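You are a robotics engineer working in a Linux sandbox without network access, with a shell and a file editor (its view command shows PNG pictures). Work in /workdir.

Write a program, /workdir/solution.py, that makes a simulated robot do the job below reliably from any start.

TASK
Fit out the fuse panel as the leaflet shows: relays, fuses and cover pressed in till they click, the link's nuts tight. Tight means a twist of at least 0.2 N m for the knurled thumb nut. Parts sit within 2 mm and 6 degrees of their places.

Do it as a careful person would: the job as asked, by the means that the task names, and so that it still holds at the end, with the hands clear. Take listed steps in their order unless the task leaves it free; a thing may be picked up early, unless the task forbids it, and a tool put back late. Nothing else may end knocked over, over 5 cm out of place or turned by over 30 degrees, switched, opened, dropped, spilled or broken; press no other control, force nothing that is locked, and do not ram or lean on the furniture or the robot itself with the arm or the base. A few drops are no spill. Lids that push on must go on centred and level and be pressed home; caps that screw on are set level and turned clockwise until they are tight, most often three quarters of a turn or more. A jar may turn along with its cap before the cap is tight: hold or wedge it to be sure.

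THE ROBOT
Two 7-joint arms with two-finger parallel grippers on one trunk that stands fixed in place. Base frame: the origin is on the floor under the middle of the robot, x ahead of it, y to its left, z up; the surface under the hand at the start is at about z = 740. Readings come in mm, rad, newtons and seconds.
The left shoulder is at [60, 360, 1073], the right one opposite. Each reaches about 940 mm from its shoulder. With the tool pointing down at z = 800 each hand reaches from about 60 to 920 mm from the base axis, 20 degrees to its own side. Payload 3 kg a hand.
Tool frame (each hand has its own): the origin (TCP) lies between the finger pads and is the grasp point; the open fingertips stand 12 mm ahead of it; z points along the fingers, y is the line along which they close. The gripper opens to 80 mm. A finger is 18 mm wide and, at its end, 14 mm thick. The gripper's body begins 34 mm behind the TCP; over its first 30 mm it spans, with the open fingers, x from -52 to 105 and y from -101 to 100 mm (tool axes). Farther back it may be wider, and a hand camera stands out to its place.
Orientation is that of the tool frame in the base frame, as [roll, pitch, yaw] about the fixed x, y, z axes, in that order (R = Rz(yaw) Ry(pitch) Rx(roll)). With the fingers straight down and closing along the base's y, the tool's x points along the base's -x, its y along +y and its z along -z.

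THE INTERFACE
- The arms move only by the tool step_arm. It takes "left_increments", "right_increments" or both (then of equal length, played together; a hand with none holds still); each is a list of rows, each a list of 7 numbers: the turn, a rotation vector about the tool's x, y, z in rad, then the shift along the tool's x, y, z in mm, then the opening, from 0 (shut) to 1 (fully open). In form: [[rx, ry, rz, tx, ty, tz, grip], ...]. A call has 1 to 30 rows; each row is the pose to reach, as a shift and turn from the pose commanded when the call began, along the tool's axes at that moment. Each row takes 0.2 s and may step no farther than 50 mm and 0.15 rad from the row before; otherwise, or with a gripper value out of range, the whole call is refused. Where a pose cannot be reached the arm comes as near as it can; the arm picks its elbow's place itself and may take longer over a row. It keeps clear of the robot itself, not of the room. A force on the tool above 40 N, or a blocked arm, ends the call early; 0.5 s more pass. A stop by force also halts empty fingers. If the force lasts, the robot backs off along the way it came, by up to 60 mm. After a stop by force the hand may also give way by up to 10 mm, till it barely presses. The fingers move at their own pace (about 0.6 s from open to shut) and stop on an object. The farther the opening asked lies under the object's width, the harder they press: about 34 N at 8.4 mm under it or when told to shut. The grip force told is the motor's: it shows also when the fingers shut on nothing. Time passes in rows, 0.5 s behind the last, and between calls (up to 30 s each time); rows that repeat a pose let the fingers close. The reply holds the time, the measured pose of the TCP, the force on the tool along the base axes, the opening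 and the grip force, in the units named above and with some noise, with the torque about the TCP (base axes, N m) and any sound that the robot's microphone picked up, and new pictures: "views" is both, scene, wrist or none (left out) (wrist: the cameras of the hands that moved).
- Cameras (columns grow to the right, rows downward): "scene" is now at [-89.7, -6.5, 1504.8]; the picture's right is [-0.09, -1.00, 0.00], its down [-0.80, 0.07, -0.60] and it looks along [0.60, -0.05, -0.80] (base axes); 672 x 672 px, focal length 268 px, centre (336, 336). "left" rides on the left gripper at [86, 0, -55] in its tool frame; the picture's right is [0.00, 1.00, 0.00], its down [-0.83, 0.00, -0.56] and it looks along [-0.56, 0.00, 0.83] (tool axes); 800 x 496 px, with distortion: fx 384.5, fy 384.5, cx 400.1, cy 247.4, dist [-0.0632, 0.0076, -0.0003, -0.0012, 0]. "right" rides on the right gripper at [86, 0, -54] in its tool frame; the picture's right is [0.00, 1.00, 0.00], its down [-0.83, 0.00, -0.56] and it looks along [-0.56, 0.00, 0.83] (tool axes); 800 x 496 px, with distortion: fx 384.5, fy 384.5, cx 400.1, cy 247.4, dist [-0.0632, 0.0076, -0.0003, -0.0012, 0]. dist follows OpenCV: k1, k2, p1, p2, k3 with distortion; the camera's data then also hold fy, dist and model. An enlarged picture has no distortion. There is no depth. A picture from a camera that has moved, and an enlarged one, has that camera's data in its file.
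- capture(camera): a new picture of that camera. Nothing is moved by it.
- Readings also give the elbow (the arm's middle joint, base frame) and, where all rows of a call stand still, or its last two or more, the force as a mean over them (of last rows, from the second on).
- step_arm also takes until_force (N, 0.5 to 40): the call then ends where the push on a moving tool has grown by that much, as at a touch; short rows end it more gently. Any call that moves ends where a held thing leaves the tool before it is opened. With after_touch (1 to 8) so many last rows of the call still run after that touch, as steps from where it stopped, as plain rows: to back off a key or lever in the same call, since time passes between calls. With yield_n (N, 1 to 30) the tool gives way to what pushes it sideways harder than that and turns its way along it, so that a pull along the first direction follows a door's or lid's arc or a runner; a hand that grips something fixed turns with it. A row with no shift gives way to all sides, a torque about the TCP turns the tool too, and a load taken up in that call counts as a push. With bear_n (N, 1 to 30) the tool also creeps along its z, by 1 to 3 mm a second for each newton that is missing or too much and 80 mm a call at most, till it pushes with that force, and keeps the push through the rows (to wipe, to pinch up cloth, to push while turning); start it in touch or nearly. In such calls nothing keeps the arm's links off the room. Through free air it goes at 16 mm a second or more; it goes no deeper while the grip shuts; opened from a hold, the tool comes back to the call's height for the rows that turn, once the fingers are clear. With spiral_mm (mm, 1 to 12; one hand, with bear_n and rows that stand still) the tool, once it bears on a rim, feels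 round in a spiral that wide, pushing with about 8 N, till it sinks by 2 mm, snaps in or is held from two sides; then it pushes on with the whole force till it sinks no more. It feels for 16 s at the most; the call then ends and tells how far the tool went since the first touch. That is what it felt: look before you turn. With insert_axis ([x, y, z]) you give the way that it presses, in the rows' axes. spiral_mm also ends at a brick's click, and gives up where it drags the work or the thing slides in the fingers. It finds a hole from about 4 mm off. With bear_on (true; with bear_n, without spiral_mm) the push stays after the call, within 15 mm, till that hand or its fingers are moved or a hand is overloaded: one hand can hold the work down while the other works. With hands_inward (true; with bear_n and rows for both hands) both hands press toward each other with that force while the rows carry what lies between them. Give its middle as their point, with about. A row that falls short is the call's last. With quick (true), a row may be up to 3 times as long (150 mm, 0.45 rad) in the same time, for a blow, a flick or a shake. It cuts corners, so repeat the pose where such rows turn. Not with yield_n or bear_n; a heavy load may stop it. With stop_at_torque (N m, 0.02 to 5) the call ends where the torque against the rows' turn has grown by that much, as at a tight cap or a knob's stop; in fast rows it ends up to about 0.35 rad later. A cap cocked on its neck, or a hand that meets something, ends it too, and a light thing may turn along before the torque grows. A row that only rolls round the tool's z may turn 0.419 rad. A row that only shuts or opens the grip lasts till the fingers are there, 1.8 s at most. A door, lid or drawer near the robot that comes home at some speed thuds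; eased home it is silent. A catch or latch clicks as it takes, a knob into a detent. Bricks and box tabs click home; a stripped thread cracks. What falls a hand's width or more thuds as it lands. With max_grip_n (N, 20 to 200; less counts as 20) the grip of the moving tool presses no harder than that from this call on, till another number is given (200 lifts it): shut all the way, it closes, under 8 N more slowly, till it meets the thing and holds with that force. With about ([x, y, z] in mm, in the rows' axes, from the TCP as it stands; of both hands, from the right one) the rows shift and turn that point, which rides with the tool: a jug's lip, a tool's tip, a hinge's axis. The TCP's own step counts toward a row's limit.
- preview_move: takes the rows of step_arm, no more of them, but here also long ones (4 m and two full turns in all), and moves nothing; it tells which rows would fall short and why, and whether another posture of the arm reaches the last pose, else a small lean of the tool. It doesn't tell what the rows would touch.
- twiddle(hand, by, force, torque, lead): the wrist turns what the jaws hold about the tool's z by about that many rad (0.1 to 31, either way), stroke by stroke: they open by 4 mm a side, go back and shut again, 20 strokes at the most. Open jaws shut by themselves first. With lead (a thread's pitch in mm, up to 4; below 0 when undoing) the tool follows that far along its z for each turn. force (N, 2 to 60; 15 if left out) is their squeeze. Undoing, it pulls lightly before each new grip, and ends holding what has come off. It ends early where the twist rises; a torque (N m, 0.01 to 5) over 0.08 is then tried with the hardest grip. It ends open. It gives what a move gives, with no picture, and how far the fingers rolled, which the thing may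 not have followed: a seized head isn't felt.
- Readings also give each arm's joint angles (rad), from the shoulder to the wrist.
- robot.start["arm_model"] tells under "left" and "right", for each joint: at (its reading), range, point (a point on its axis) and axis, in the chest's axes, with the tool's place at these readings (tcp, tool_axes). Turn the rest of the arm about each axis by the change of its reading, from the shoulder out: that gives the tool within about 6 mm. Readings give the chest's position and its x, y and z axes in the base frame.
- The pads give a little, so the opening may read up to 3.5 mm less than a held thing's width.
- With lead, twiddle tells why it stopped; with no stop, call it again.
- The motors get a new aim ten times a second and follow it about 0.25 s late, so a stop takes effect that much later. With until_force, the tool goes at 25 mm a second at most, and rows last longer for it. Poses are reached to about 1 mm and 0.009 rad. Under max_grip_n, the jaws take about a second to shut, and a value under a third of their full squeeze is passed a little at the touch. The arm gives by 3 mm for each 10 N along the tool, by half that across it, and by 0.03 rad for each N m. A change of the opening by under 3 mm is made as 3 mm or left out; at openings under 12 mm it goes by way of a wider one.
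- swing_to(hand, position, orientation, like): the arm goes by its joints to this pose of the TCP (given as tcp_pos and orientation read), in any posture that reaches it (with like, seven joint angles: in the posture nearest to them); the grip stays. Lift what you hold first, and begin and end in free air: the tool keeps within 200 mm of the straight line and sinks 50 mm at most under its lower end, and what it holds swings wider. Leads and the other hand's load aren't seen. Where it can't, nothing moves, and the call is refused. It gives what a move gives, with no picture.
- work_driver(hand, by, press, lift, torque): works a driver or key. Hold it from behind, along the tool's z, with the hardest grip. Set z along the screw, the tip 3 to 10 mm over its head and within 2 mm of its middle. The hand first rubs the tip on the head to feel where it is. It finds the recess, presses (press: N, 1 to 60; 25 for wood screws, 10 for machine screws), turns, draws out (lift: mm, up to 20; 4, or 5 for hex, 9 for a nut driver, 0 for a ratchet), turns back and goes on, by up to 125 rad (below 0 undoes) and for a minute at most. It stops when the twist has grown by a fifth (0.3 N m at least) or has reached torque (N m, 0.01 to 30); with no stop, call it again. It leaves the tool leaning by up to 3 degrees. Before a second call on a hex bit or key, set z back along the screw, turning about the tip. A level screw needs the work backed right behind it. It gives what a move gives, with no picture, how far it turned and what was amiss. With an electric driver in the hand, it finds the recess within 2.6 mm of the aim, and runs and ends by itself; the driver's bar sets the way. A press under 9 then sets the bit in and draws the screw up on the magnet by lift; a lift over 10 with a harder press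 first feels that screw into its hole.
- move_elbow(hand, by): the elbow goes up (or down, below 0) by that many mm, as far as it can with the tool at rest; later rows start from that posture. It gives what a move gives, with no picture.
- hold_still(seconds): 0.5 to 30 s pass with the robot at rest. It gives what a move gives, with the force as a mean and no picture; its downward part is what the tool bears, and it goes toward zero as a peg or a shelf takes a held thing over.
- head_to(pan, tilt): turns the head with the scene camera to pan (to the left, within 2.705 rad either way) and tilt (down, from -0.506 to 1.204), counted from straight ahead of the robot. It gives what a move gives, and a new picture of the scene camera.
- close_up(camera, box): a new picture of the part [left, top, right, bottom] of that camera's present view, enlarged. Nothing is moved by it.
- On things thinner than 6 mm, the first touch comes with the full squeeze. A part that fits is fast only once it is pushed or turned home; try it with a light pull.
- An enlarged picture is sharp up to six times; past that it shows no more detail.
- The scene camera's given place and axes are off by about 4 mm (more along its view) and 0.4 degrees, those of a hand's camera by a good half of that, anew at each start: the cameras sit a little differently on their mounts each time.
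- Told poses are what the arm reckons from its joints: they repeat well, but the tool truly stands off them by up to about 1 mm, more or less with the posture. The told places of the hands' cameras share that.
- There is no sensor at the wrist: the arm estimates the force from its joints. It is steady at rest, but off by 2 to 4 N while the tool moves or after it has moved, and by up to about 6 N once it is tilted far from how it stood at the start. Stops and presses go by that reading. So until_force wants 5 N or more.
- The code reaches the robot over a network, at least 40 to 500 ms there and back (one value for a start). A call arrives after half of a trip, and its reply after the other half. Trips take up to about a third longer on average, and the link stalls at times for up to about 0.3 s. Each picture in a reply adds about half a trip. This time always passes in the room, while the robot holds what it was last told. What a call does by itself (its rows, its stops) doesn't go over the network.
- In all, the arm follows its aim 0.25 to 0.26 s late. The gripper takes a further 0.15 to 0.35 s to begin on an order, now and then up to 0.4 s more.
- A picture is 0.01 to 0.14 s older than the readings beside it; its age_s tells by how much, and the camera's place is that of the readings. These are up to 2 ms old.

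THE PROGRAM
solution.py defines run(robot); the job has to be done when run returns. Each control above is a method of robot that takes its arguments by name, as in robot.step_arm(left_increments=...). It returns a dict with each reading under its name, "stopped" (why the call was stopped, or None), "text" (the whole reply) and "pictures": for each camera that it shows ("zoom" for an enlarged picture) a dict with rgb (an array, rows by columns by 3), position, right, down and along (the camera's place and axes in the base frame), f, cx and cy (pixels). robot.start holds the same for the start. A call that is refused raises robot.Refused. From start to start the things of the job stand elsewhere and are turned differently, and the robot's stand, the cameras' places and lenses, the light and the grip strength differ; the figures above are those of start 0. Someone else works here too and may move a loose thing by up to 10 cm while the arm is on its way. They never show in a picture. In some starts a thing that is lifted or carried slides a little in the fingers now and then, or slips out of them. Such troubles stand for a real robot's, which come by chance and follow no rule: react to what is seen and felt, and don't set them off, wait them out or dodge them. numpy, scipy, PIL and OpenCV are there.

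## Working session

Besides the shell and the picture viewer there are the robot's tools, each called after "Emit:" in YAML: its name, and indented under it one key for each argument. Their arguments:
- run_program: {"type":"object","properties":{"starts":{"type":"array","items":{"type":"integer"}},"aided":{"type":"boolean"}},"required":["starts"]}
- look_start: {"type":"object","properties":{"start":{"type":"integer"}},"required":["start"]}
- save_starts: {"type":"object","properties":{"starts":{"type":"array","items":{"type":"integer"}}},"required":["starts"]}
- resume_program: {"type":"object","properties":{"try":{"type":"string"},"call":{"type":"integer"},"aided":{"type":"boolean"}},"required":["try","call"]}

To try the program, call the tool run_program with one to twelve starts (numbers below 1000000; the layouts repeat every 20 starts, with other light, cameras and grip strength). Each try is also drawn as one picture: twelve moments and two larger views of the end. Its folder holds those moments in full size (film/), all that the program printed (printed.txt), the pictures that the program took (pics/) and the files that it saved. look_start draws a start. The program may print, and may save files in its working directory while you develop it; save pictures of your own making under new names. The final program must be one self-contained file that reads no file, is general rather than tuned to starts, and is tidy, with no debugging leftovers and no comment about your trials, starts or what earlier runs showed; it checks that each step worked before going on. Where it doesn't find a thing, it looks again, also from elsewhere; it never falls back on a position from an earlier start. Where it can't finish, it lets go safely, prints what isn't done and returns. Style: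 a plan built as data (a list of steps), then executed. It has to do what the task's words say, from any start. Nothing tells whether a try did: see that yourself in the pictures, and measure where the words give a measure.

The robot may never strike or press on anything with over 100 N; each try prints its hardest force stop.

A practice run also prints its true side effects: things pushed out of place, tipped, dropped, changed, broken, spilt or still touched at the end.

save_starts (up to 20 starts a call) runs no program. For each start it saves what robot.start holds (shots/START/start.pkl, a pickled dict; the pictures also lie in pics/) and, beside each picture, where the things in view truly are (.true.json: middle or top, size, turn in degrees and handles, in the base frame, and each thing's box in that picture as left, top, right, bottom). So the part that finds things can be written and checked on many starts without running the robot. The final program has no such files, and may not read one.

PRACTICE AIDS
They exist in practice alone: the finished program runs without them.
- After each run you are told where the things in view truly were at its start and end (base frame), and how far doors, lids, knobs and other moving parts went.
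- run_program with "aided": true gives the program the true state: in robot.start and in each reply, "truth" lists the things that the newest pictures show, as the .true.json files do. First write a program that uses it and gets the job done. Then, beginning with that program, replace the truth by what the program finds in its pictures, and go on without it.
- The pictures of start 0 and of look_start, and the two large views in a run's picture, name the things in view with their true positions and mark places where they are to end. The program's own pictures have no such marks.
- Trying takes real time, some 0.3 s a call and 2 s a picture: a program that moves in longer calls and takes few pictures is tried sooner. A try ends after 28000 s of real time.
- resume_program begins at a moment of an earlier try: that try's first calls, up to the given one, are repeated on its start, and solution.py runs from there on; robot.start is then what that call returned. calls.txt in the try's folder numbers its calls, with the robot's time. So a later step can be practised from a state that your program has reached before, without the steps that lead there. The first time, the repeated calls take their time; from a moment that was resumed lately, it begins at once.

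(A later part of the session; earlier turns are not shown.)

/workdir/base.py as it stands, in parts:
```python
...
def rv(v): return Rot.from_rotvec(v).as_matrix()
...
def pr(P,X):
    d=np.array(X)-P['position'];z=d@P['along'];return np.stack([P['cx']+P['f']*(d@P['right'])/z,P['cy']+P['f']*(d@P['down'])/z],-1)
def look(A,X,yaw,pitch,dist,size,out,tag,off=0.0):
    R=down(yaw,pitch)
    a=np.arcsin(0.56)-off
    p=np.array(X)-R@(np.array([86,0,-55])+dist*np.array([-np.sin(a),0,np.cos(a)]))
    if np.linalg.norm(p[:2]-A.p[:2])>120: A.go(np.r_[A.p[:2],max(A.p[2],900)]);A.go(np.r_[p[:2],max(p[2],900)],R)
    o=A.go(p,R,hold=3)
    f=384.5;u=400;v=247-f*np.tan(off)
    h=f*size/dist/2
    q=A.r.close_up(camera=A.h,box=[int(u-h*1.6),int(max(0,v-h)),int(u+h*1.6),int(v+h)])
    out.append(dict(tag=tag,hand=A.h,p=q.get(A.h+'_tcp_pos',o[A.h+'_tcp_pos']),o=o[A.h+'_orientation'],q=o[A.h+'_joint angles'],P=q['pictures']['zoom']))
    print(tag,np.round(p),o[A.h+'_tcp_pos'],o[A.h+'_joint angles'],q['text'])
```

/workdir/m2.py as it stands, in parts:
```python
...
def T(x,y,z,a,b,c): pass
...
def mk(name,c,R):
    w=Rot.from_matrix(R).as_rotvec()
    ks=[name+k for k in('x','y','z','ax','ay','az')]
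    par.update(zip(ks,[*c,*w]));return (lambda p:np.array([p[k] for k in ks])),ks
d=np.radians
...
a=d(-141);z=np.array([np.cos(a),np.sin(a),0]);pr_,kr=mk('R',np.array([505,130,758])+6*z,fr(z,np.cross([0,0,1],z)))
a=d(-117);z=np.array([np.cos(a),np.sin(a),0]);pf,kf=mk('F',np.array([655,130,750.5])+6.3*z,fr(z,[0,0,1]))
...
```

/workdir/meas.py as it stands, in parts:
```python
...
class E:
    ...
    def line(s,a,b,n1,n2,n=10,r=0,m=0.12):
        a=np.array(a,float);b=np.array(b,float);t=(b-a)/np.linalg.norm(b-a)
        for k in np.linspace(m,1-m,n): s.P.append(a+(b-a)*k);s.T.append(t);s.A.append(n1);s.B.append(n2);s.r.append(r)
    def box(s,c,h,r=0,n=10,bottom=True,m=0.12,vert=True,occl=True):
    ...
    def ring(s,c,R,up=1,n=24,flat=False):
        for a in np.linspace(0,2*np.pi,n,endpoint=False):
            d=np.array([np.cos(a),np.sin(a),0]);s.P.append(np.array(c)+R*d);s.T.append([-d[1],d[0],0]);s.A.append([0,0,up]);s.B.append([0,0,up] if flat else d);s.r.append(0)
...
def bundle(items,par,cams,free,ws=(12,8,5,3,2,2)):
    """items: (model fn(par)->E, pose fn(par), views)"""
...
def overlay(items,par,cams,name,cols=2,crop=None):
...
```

View /workdir/v/a.png

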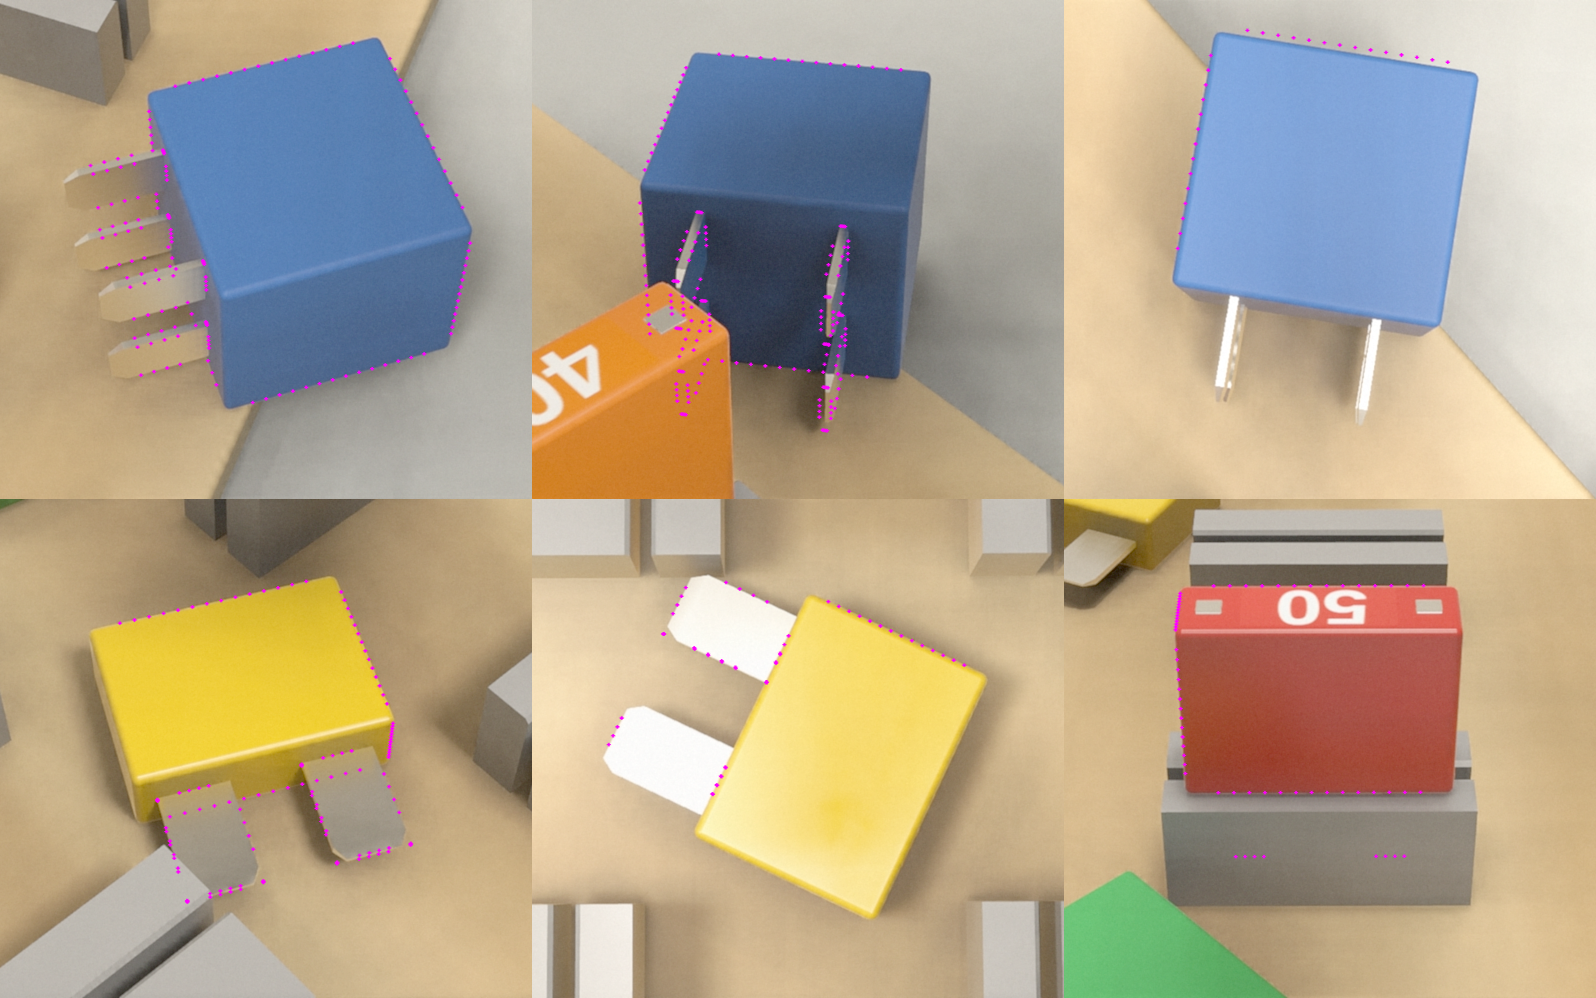

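```bash
cd /workdir; cat > m3.py <<'EOF'
from meas import *
import m1,t2
out=m1.out
par,cams=pickle.load(open('m2.pkl','rb'))
exec(open('m2.py').read().split("def T(")[1].split('\n',1)[1].split("a=d(-141)")[0])
par.update(rz=13,rpl=12,lx=40,ly=9,lt=3,lh=30,lr=3.3,kx=7,ky=9.5,kz=13,nr=12.7,nz=22,nk=10,ns=7.5,cx=22,cy=75,cz=30)
kr=['R'+k for k in('x','y','z','ax','ay','az')];pr_=lambda p:np.array([p[k] for k in kr])
bundle([(relay,pr_,out[0:4])],par,cams,kr+['rz','rpl'],ws=(14,10,6,3))
def link(p):
    e=E();g=type('o',(),p);e.box([0,0,g.lt/2],[g.lx,g.ly,g.lt/2],n=14,m=0.25,vert=False)
    e.box([0,0,(g.kz+g.lt)/2],[g.kx,g.ky,(g.kz-g.lt)/2],r=1.2,n=8,m=0.2)
    for k in(-1,1):e.ring([k*g.lh,0,g.lt],g.lr,flat=True,n=16)
    return e
def nut(p):
    e=E();g=type('o',(),p)
    e.ring([0,0,g.nz],g.nr,1,60);e.ring([0,0,g.nk],g.nr,-1,60);e.ring([0,0,0],g.ns,-1,40)
    e.boxes+=[(np.array([0,0,16]),np.array([10,10,6])),(np.array([0,0,5]),np.array([5.5,5.5,5]))]
    return e
def cover(p):
    e=E();g=type('o',(),p);e.box([0,0,g.cz/2],[g.cx,g.cy,g.cz/2],n=20);return e
pl,kl=mk('L',[516.8,-287.3,746],rv([0,0,d(-16)]))
pn,kn=mk('N',[591,-319,746],np.eye(3))
pc,kc=mk('C',[689,-405,746],rv([0,0,d(37)]))
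par.update(Lz=745.6,Nz=745.6,Cz=745.6)
bundle([(link,pl,out[23:25])],par,cams,['Lx','Ly','Laz']+'lx ly lt lh lr kx ky kz'.split(),ws=(8,6,4,3))
bundle([(nut,pn,out[25:27])],par,cams,['Nx','Ny']+'nr nz nk ns'.split(),ws=(14,10,6))
bundle([(cover,pc,out[27:30])],par,cams,['Cx','Cy','Caz']+'cx cy cz'.split(),ws=(8,6,4,3))
par.update(Kx=610,Ky=153,Kz=739.6,Kax=0,Kay=0,Kaz=0,ax_=110,ay_=85,az_=6,h1=-60,h2=10,h3=78,hp=50,hrp=60,hhx=16.5,hhy=7,hrx=14,hry=16,hz_=20)
def rack(p):
    e=E();g=type('o',(),p);e.box([0,0,g.az_/2],[g.ax_,g.ay_,g.az_/2],n=20,bottom=False,vert=False)
    for k in(-1,0,1):
        for x in(g.h1,g.h2):e.box([x,k*g.hp,(g.hz_+g.az_)/2],[g.hhx,g.hhy,(g.hz_-g.az_)/2],n=5)
        e.box([g.h3,k*g.hrp,(g.hz_+g.az_)/2],[g.hrx,g.hry,(g.hz_-g.az_)/2],n=5)
    return e
kk=['K'+k for k in('x','y','z','ax','ay','az')];pk=lambda p:np.array([p[k] for k in kk])
bundle([(rack,pk,out[9:11])],par,cams,'Kx Ky Kaz ax_ ay_ h1 h2 h3 hp hrp hhx hhy hrx hry hz_'.split(),ws=(6,4,3,2))
overlay([(relay,pr_,out[3:4]),(link,pl,out[24:25]),(nut,pn,out[26:27]),(cover,pc,out[28:29]),(rack,pk,out[9:11])],par,cams,'v/a.png',2)
pickle.dump((par,cams),open('m3.pkl','wb'))
EOF
time python3 m3.py; cat runs/005_start0/pics/*.true.json 2>/dev/null | head -c 300; grep -h -o '{"name": "fuse panel leaflet[^}]*}' shots/*/pics/*.true.json | head -3; cat shots/*/pics/*.true.json | grep -o '"name": "[^"]*"' | sort | uniq -c
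```

```text
n 444 med 0.458288077396175
{'Rx': 500.91, 'Ry': 126.05, 'Rz': 757.74, 'Rax': 1.463, 'Ray': -0.6942, 'Raz': -0.6885, 'rz': 13.58, 'rpl': 9.44}
n 229 med 0.3138641226252258
{'Lx': 516.77, 'Ly': -287.35, 'Laz': -0.2793, 'lx': 39.67, 'ly': 8.9, 'lt': 3.29, 'lh': 30.06, 'lr': 3.36, 'kx': 6.88, 'ky': 9.45, 'kz': 13.32}
n 135 med 1.1607487836501835
{'Nx': 591.12, 'Ny': -318.63, 'nr': 12.73, 'nz': 21.71, 'nk': 11.04, 'ns': 6.46}
n 366 med 0.3798621964199673
{'Cx': 689.42, 'Cy': -404.34, 'Caz': 0.6466, 'cx': 22.25, 'cy': 75.02, 'cz': 27.84}
n 720 med 0.37055709006161996
{'Kx': 610.08, 'Ky': 153.23, 'Kaz': 0.0022, 'ax_': 109.86, 'ay_': 85.09, 'h1': -60.17, 'h2': 10.2, 'h3': 78.04, 'hp': 50.29, 'hrp': 60.28, 'hhx': 17.09, 'hhy': 7.14, 'hrx': 13.95, 'hry': 16.16, 'hz_': 19.03}
{"name": "fuse panel leaflet", "centre": [870.0, -183.0, 873.0], "size": [420.0, 193.0, 265.0], "yaw": -91.0, "tilt": 0, "foot_top_z": [740.0, 1005.0], "box": [-17, 268, 268, 516]}
{"name": "fuse panel leaflet", "centre": [870.0, -183.0, 873.0], "size": [420.0, 193.0, 265.0], "yaw": -91.0, "tilt": 0, "foot_top_z": [740.0, 1005.0], "box": [229, 216, 711, 515]}
{"name": "fuse panel leaflet", "centre": [870.0, -183.0, 873.0], "size": [420.0, 193.0, 265.0], "yaw": -91.0, "tilt": 0, "foot_top_z": [740.0, 1005.0], "box": [302, 218, 410, 299]}
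     60 "name": "black plug-in relay"
     60 "name": "blue plug-in relay"
     12 "name": "blue workshop t-shirt"
     60 "name": "clear fuse cover"
     60 "name": "copper battery link"
      3 "name": "fuse panel leaflet"
     42 "name": "fuse panel plate"
     57 "name": "fuse rack board"
    120 "name": "green blade fuse"
     60 "name": "grey plug-in relay"
    120 "name": "knurled thumb nut"
     60 "name": "link parts board"
     60 "name": "orange blade fuse"
     60 "name": "red blade fuse"
    120 "name": "yellow blade fuse"
real	0m3.724s
user	0m5.070s
sys	0m0.188s
```

View /workdir/v/a.png

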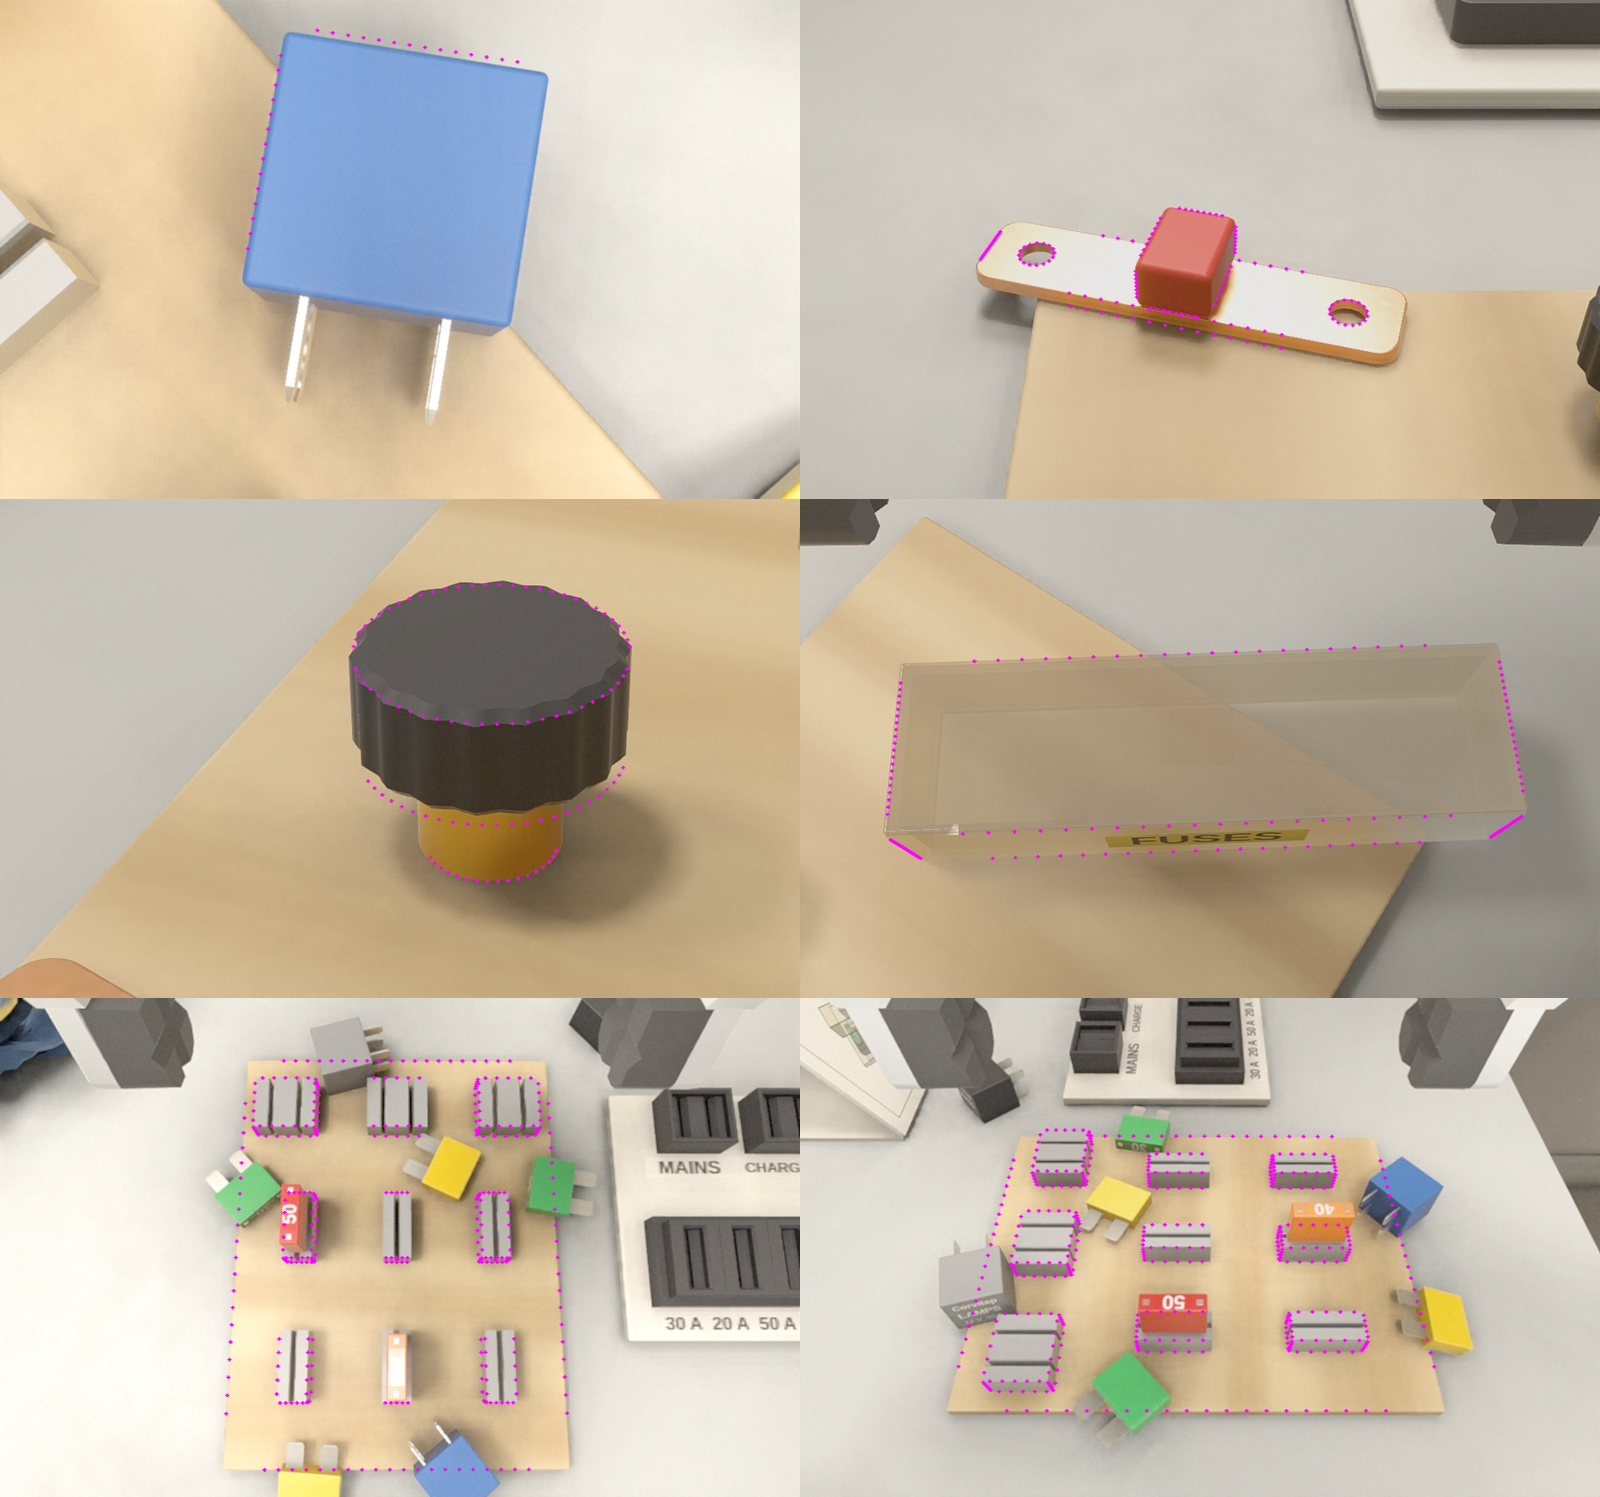

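```bash
cd /workdir
cat > t3.py <<'EOF'
from base import *
import json
def und(P):
    im=P['rgb']
    if 'dist' in P:
        K=np.array([[P['f'],0,P['cx']],[0,P['fy'],P['cy']],[0,0,1]]);im=cv2.undistort(im,K,P['dist'])
    return im
ims=[]
for s,py,px in ((0,-90,630),(4,-140,530),(15,-90,780),(6,-240,630)):
    d=pickle.load(open(f'shots/{s}/start.pkl','rb'));P=d['pictures']['right'];im=und(P)
    X,Y=np.meshgrid(np.arange(450,-350,-1.)+px,np.arange(100,-600,-1.)+py,indexing='ij')
    uv=pr(P,np.stack([X,Y,X*0+740],-1)).astype('f4');o=cv2.remap(im,uv[...,0],uv[...,1],1)
    for t in range(-300,451,50):cv2.line(o,(0,450-t),(15,450-t),(255,0,0));cv2.putText(o,str(t),(16,454-t),0,0.4,(255,0,0))
    for t in range(-550,101,50):cv2.line(o,(100-t,440),(100-t,460),(255,0,0));cv2.putText(o,str(t),(85-t,475),0,0.4,(255,0,0))
    ims.append(o)
cv2.imwrite('v/a.png',np.vstack([np.hstack(ims[:2]),np.hstack(ims[2:])])[...,::-1])
EOF
python3 t3.py
```

```text
(no output)
```

View /workdir/v/a.png

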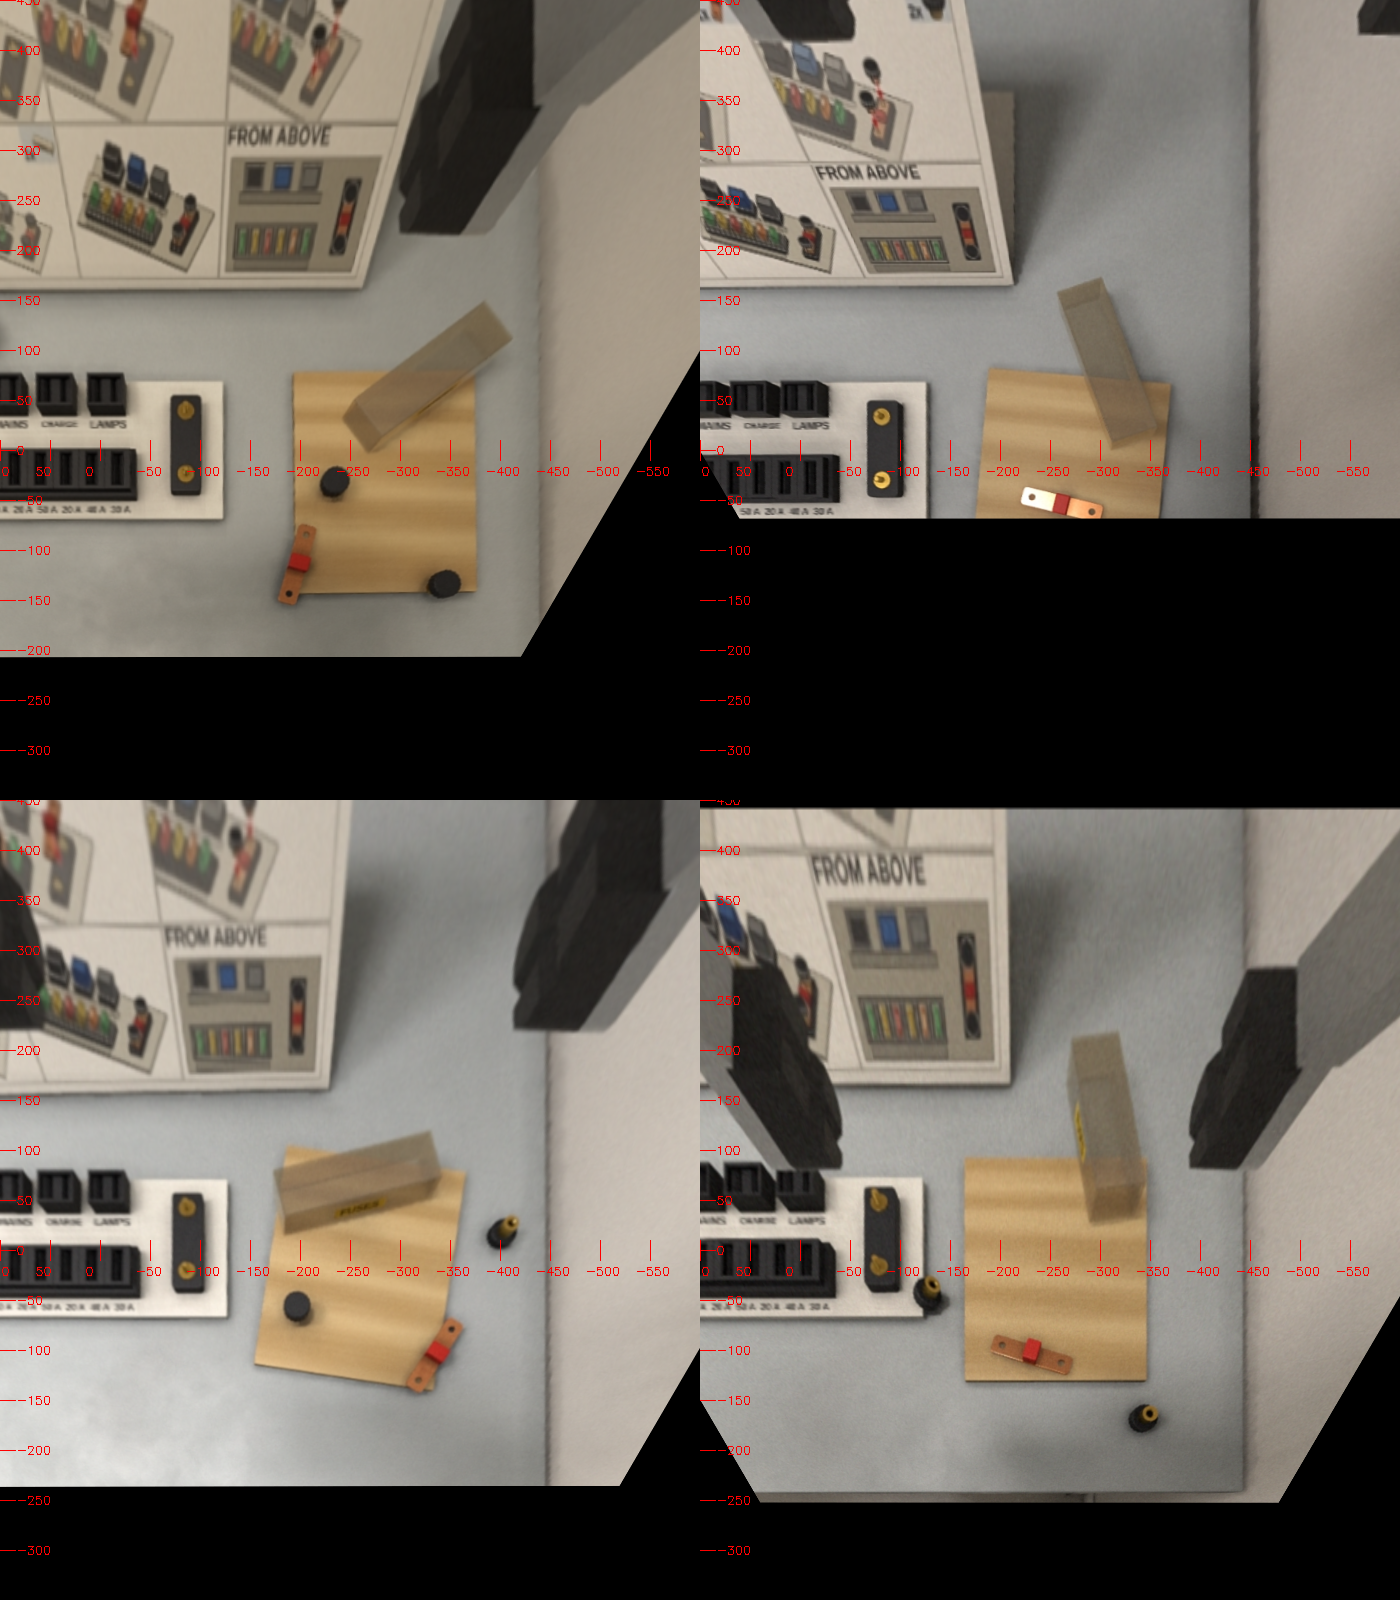

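```bash
cd /workdir
mkdir -p src; cat > src/a_math.py <<'EOF'
"""Fit out the fuse panel: relays, fuses, battery link, thumb nuts and cover.

Lengths are in mm and angles in rad. Poses are 4x4 matrices, in the robot's base
frame unless a name says otherwise. A part's own frame is the one it has once fitted:
x away from the robot, y to the left, z up.
"""
import itertools
from collections import namedtuple

import cv2
import numpy as np
from scipy.spatial.transform import Rotation

# ---------------------------------------------------------------- poses and boxes

X, Y, Z = np.eye(3)
PI = np.pi


def unit(v):
    return v / (np.linalg.norm(v, axis=-1, keepdims=True) + 1e-12)


def pose(rotation=np.eye(3), position=(0, 0, 0)):
    rotation, position = np.asarray(rotation, float), np.asarray(position, float)
    out = np.zeros(np.broadcast_shapes(rotation.shape[:-2], position.shape[:-1]) + (4, 4))
    out[..., :3, :3], out[..., :3, 3], out[..., 3, 3] = rotation, position, 1
    return out


def shift(x=0.0, y=0.0, z=0.0):
    return pose(position=(x, y, z))


def turn(vector):
    return pose(Rotation.from_rotvec(vector).as_matrix())


def inverse(p):
    back = np.swapaxes(p[..., :3, :3], -1, -2)
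    return pose(back, -(back @ p[..., :3, 3:])[..., 0])


def apply(p, points):
    return np.asarray(points) @ np.swapaxes(p[..., :3, :3], -1, -2) + (
        p[:3, 3] if p.ndim == 2 else p[..., None, :3, 3])


def rotation_vector(p):
    return Rotation.from_matrix(p[..., :3, :3]).as_rotvec()


def nudge(six):
    """The pose of a shift (first three numbers) and a rotation vector (last three)."""
    return pose(Rotation.from_rotvec(six[3:]).as_matrix(), six[:3])


def as_six(p):
    return np.r_[p[:3, 3], rotation_vector(p)]


def apart(a, b):
    """Distance and angle between two poses."""
    six = as_six(inverse(a) @ b)
    return np.linalg.norm(six[:3]), np.linalg.norm(six[3:])


def blend(a, b, share):
    return a @ nudge(share * as_six(inverse(a) @ b))


def heading(p):
    return np.arctan2(p[1, 0], p[0, 0])


def pointing_down(yaw=0.0, tilt=0.0):
    """Tool orientation: fingers down, turned by yaw, then tilted about the closing line."""
    return turn(yaw * Z) @ turn((PI + tilt) * Y)


class Boxes:
    """A set of oriented boxes."""

    def __init__(self, poses=(), halves=()):
        self.poses = np.reshape(poses, (-1, 4, 4))
        self.halves = np.reshape(halves, (-1, 3)).astype(float)

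    @staticmethod
    def spanning(*spans):
        """Upright boxes, each given by its (low, high) in x, y and z."""
        spans = np.array(spans, float)
        return Boxes(pose(position=spans.mean(2)), np.ptp(spans, axis=2) / 2)

    def __add__(self, other):
        return Boxes(np.r_[self.poses, other.poses], np.r_[self.halves, other.halves])

    def __getitem__(self, which):
        return Boxes(self.poses[which], self.halves[which])

    def __len__(self):
        return len(self.halves)

    def at(self, p):
        return Boxes(p @ self.poses, self.halves)

    def grown(self, by):
        return Boxes(self.poses, self.halves + by)

    def corners(self):
        signs = np.array(list(itertools.product((-1, 1), repeat=3)))
        return apply(self.poses, signs * self.halves[:, None]).reshape(-1, 3)

    def local(self, points):
        """Points (..., 3) in every box's frame: (..., boxes, 3)."""
        back = inverse(self.poses)
        flat = np.reshape(points, (-1, 3)) @ back[:, :3, :3].reshape(-1, 3).T + back[:, :3, 3].ravel()
        return flat.reshape(np.shape(points)[:-1] + (len(self), 3))

    def distance(self, points):
        """From each point to the nearest box; below zero inside one."""
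        out = np.abs(self.local(points)) - self.halves
        signed = np.linalg.norm(np.maximum(out, 0), axis=-1) + np.minimum(out.max(-1), 0)
        return signed.min(-1, initial=1e3)

    def hide(self, points, eye, slack=0.4):
        """Which points lie behind a box as seen from the eye."""
        start = self.local(points)
        way = unit(self.local(eye) - start) + 1e-9
        a, b = (slack - self.halves - start) / way, (self.halves - slack - start) / way
        enter, leave = np.minimum(a, b).max(-1), np.maximum(a, b).min(-1)
        reach = np.linalg.norm(eye - points, axis=-1)[..., None]
        return ((leave > enter) & (leave > 2 * slack) & (enter < reach)).any(-1)

    def gaps(self, other, places=np.eye(4)[None], far=30.0):
        """Gap (separating axes, at most `far`) of each box to `other`, for each place of this set."""
        mine = (places[:, None] @ self.poses).reshape(-1, 4, 4)
        halves = np.tile(self.halves, (len(places), 1))
        out = np.full(len(mine), float(far))
        rough = np.linalg.norm(np.maximum(np.abs(other.local(mine[:, :3, 3])) - other.halves, 0), axis=-1)
        i, j = np.nonzero(rough < np.linalg.norm(halves, axis=1)[:, None] + far)
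        rel = inverse(mine[i]) @ other.poses[j]
        r, t, a, b = rel[:, :3, :3], rel[:, :3, 3], halves[i], other.halves[j]
        size = np.abs(r)
        gap = np.maximum((np.abs(t) - a - np.einsum('nij,nj->ni', size, b)).max(1),
                         (np.abs(np.einsum('nij,ni->nj', r, t)) - b - np.einsum('nij,ni->nj', size, a)).max(1))
        for k, m in itertools.product(range(3), repeat=2):
            k1, k2, m1, m2 = (k + 1) % 3, (k + 2) % 3, (m + 1) % 3, (m + 2) % 3
            length = np.hypot(r[:, k1, m], r[:, k2, m])
            across = (np.abs(t[:, k2] * r[:, k1, m] - t[:, k1] * r[:, k2, m])
                      - a[:, k1] * size[:, k2, m] - a[:, k2] * size[:, k1, m]
                      - b[:, m1] * size[:, k, m2] - b[:, m2] * size[:, k, m1])
            gap = np.where(length > 0.02, np.maximum(gap, across / np.maximum(length, 0.02)), gap)
        np.minimum.at(out, i, gap)
        return out.reshape(len(places), len(self))


EOF
cat > src/d_chain.py <<'EOF'
# ---------------------------------------------------------------- the arms' geometry

HAND_BODY = Boxes.spanning(
    [(-20, 20), (-104, 103), (-112, -34)],
    [(-52, -28), (-32, 32), (-83, -45)],
    [(-45, 45), (-45, 45), (-170, -110)],
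    [(15, 72), (15, 72), (-152, -110)],
    [(30, 82), (-7, 7), (-98, -70)],
) + Boxes(shift(93, 0, -66) @ turn(-0.594 * Y), (13.5, 14, 13.5))
FINGERTIP = 12.0


def fingers(opening):
    """The two pads, then the two slanting shanks behind them."""
    y = opening / 2
    shank = [shift(0, side * (y + 14.5), -19) @ turn(side * 0.46 * X) for side in (1, -1)]
    return Boxes.spanning([(-9, 9), (y, y + 14), (-6, FINGERTIP)],
                          [(-9, 9), (-y - 14, -y), (-6, FINGERTIP)]) + Boxes(shank, [(10.5, 6.5, 16)] * 2)


def hand_boxes(opening):
    return fingers(opening) + HAND_BODY


class Chain:
    """One arm's kinematics, and balls that enclose its links."""

    def __init__(self, model, chest):
        self.zero = np.array(model['at'])
        self.low, self.high = np.array(model['range']).T
        self.points = apply(chest, model['point'])
        self.axes = unit(np.array(model['axis']) @ chest[:3, :3].T)
        self.tool = chest @ pose(np.array(model['tool_axes']).T, model['tcp'])
        shoulder, _, upper, elbow, wrist, _, flange = self.points
        a = self.axes
        back = -a[4] * np.sign(a[4] @ (wrist - elbow))
        up = -self.tool[:3, 2]
        balls = [(1, (shoulder + upper) / 2, 70), (2, upper, 62), (2, elbow + 55 * a[3], 62),
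                 (3, elbow - 55 * a[3], 62), (3, wrist + 325 * back, 62), (4, wrist + 260 * back, 62),
                 (4, wrist + 200 * back + 20 * a[5], 62), (4, wrist + 140 * back + 70 * a[5], 42),
                 (4, wrist + 70 * back + 85 * a[5], 42), (4, wrist + 78 * a[5], 58), (4, wrist + 25 * a[5], 58),
                 (5, wrist - 5 * a[5], 54), (5, self.tool[:3, 3] + 240 * up, 54), (5, self.tool[:3, 3] + 190 * up, 54)]
        self.ball_link, self.ball_centre, self.ball_radius = map(np.array, zip(*balls))

    def links(self, q):
        """How each link has moved from the model's posture: (n, 7, 4, 4)."""
        q = np.atleast_2d(q)
        r = Rotation.from_rotvec(((q - self.zero)[..., None] * self.axes).reshape(-1, 3))
        r = r.as_matrix().reshape(len(q), 7, 3, 3)
        out = pose(r, self.points - (r @ self.points[..., None])[..., 0])
        for k in range(1, 7):
            out[:, k] = out[:, k - 1] @ out[:, k]
        return out

    def tools(self, q):
        return self.links(q)[:, 6] @ self.tool

    def balls(self, q):
        moved = self.links(q)[:, self.ball_link]
        return (moved[..., :3, :3] @ self.ball_centre[..., None])[..., 0] + moved[..., :3, 3]

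    def slack(self, q):
        """How far a posture is from the joints' limits and from the stretched arm."""
        return np.minimum(np.minimum(q - self.low, self.high - q).min(-1), q[..., 3] - 0.5)

    def solve(self, targets, seeds, swivel=None, rounds=30):
        """Postures near the seeds that reach the targets, and which of them do.

        With swivel, the elbow leans that far to the left of the upright plane through the arm.
        """
        q = np.array(seeds, float)
        for _ in range(rounds):
            links = self.links(q)
            tool = links[:, 6] @ self.tool
            axes = (links[..., :3, :3] @ self.axes[..., None])[..., 0]
            points = (links[..., :3, :3] @ self.points[..., None])[..., 0] + links[..., :3, 3]
            error = np.c_[(targets[:, :3, 3] - tool[:, :3, 3]) / 300, rotation_vector(targets @ inverse(tool))]
            rates = np.concatenate([np.cross(axes, tool[:, None, :3, 3] - points) / 300, axes], axis=2)
            miss = np.linalg.norm(error, axis=1)
            if miss.max() < 2e-4:
                break
            if swivel is not None:
                line = unit(points[:, 4] - points[:, 0])
                left = unit(np.cross(Z, line))
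                normal = left * np.cos(swivel)[:, None] - np.cross(line, left) * np.sin(swivel)[:, None]
                upper = np.cross(axes[:, 3], normal)
                error = np.c_[error, 0.4 * (upper * line).sum(1)]
                about = (axes * line[:, None]).sum(2) * (np.arange(7) < 3)
                rates = np.concatenate([rates, 0.4 * about[..., None]], axis=2)
            damping = (1e-4 + 0.05 * miss ** 2)[:, None, None] * np.eye(error.shape[1])
            step = (rates @ np.linalg.solve(np.swapaxes(rates, 1, 2) @ rates + damping, error[..., None]))[..., 0]
            q += step * np.minimum(1, 0.5 / (np.abs(step).max(1, keepdims=True) + 1e-9))
            q[:, 3] = np.maximum(q[:, 3], 0.5)
        middle = (self.low + self.high) / 2
        return (q - middle + PI) % (2 * PI) - PI + middle, miss < 3e-3

    def postures(self, targets, swivels=(0.0, 0.35, -0.35, 0.75, -0.75)):
        """For each target, one posture for each swivel: (targets, swivels, 7), and which are usable."""
        targets = np.repeat(np.reshape(targets, (-1, 4, 4)), len(swivels), axis=0)
        out = targets[:, :3, 3] - 200 * targets[:, :3, 2] - self.points[0]
        seeds = np.tile([0.0, 0.4, 0.0, 1.8, 0.0, 1.1, 0.0], (len(targets), 1))
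        seeds[:, 0] = np.arctan2(out[:, 1], out[:, 0]) * np.sign(self.axes[0, 2])
        links = self.links(seeds)
        axis = links[:, 6, :3, :3] @ self.axes[6]
        have, want = (links[:, 6] @ self.tool)[:, :3, 1], targets[:, :3, 1]
        seeds[:, 6] = np.arctan2((np.cross(have, want) * axis).sum(1), (have * want).sum(1))
        q, reached = self.solve(targets, seeds, np.tile(swivels, len(targets) // len(swivels)))
        usable = reached & (self.slack(q) > 0.1)
        return q.reshape(-1, len(swivels), 7), usable.reshape(-1, len(swivels))


EOF
cat > t4.py <<'EOF'
import pickle,time
exec(open('src/a_math.py').read()+open('src/d_chain.py').read())
d=pickle.load(open('shots/0/start.pkl','rb'))
ch={h:Chain(d['arm_model'][h],shift(0,0,1073)) for h in('left','right')}
out=pickle.load(open('runs/005_start0/geo.pkl','rb'))
np.set_printoptions(precision=2,suppress=True,linewidth=150)
for v in out[::4]+out[-4:]:
    c=ch[v['hand']];T=c.tools(v['q'])[0]
    b=c.balls(v['q'])[0]
    print(v['hand'],T[:3,3]-v['p'],(b[:,1]-c.ball_radius).min(),(b[:,1]-c.ball_radius).argmin(),hand_boxes(80).at(T).corners()[:,1].min())
for h in ch:
    t=time.time();T=np.array([shift(600,0,800)@pointing_down(y,0.0) for y in np.arange(-3.14,3.14,0.2)])
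    q,ok=ch[h].postures(T);print(time.time()-t);print(ok.T*1);print(q[15]); print(ch[h].balls(q[15])[:,1])
P=d['pictures']['scene'];im=cv2.resize(P['rgb'],None,fx=1.5,fy=1.5)
for h in ch:
    c=ch[h]
    for b,r in zip(c.balls(c.zero)[0],c.ball_radius):
        e=b-P['position'];z=e@P['along'];cv2.circle(im,(int(1.5*(336+P['f']*(e@P['right'])/z)),int(1.5*(336+P['f']*(e@P['down'])/z))),int(1.5*P['f']*r/z),(255,0,0))
cv2.imwrite('v/a.png',im[:600,:,::-1])
EOF
python3 t4.py
```

```text
left [-0.44  0.07 -0.41] 75.89410567102811 13 25.861988380548325
left [-0.16 -0.11 -0.09] 82.42092049235535 12 53.09784176052129
left [-0.51 -0.28 -0.54] 244.07125957358755 11 209.08188232758164
left [-0.24 -0.45  0.04] -143.75008511531695 13 -194.3287767825565
right [0.29 0.15 0.56] -405.0696941337805 0 -179.39430657272933
right [-0.34  0.73  0.33] -411.5406012344426 0 -169.90362043513886
right [-0.47  0.62 -0.35] -512.19874945908 3 -463.228801950146
right [ 0.08 -0.33  0.08] -536.9353691369893 3 -494.69841824475384
right [ 0.14 -0.14 -0.05] -533.8164852528216 3 -454.6883979512199
right [-0.63 -0.55 -0.27] -520.9137574729493 3 -484.7669183423492
right [ 0.08 -0.33  0.08] -536.9353691369893 3 -494.69841824475384
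right [-0.4  -0.11  0.05] -536.4470974288821 3 -496.54564326067117
0.008239507675170898
[[1 1 1 1 1 1 1 1 1 1 1 1 1 1 1 1 1 1 1 1 1 1 1 0 0 0 0 1 1 1 1 1]
 [1 1 1 1 1 1 1 1 1 1 1 1 1 1 1 1 1 1 1 1 1 0 0 0 0 1 1 1 1 1 1 1]
 [1 1 1 1 1 1 1 1 1 1 1 1 1 1 1 1 1 1 1 1 1 1 1 1 1 0 0 0 0 1 1 1]
 [1 1 1 1 1 1 1 1 1 1 1 1 1 1 1 1 1 1 1 1 0 0 0 0 1 1 1 1 1 1 1 1]
 [1 1 1 1 1 1 1 1 1 1 1 1 1 1 1 1 1 1 1 1 1 1 1 1 1 1 0 0 0 0 1 1]]
[[ 0.59  0.69 -0.    1.81  0.    0.64  0.45]
 [ 0.12  0.78  0.51  1.78 -0.54  0.72  0.78]
 [ 1.06  0.78 -0.51  1.78  0.54  0.72  0.12]
 [-0.21  1.01  0.92  1.74 -1.    0.94  1.  ]
 [ 1.39  1.01 -0.93  1.74  1.    0.94 -0.11]]
[[ 227.11  248.64 1317.03]
 [ 279.9   334.08 1298.5 ]
 [ 168.52  167.04 1298.54]
 [ 322.07  416.2  1240.45]
 [ 108.89   96.51 1240.5 ]]
0.007556915283203125
[[1 1 1 1 1 0 0 0 0 1 1 1 1 1 1 1 1 1 1 1 1 1 1 1 1 1 1 1 1 1 1 1]
 [1 1 1 1 0 0 0 0 1 1 1 1 1 1 1 1 1 1 1 1 1 1 1 1 1 1 1 1 1 1 1 1]
 [1 1 1 1 1 1 1 0 0 0 0 1 1 1 1 1 1 1 1 1 1 1 1 1 1 1 1 1 1 1 1 1]
 [1 1 1 0 0 0 1 1 1 1 1 1 1 1 1 1 1 1 1 1 1 1 1 1 1 1 1 1 1 1 1 1]
 [1 1 1 1 1 1 1 1 0 0 0 0 1 1 1 1 1 1 1 1 1 1 1 1 1 1 1 1 1 1 1 1]]
[[ 0.59  0.69 -0.    1.81 -0.    0.64  0.73]
 [ 1.06  0.78 -0.51  1.78  0.54  0.72  0.4 ]
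 [ 0.12  0.78  0.51  1.78 -0.54  0.72  1.06]
 [ 1.39  1.01 -0.93  1.74  1.    0.94  0.17]
 [-0.21  1.01  0.93  1.74 -1.    0.94  1.28]]
[[ 227.05 -248.62 1317.  ]
 [ 168.5  -167.05 1298.49]
 [ 279.82 -334.05 1298.5 ]
 [ 108.92  -96.54 1240.45]
 [ 322.   -416.18 1240.47]]
```

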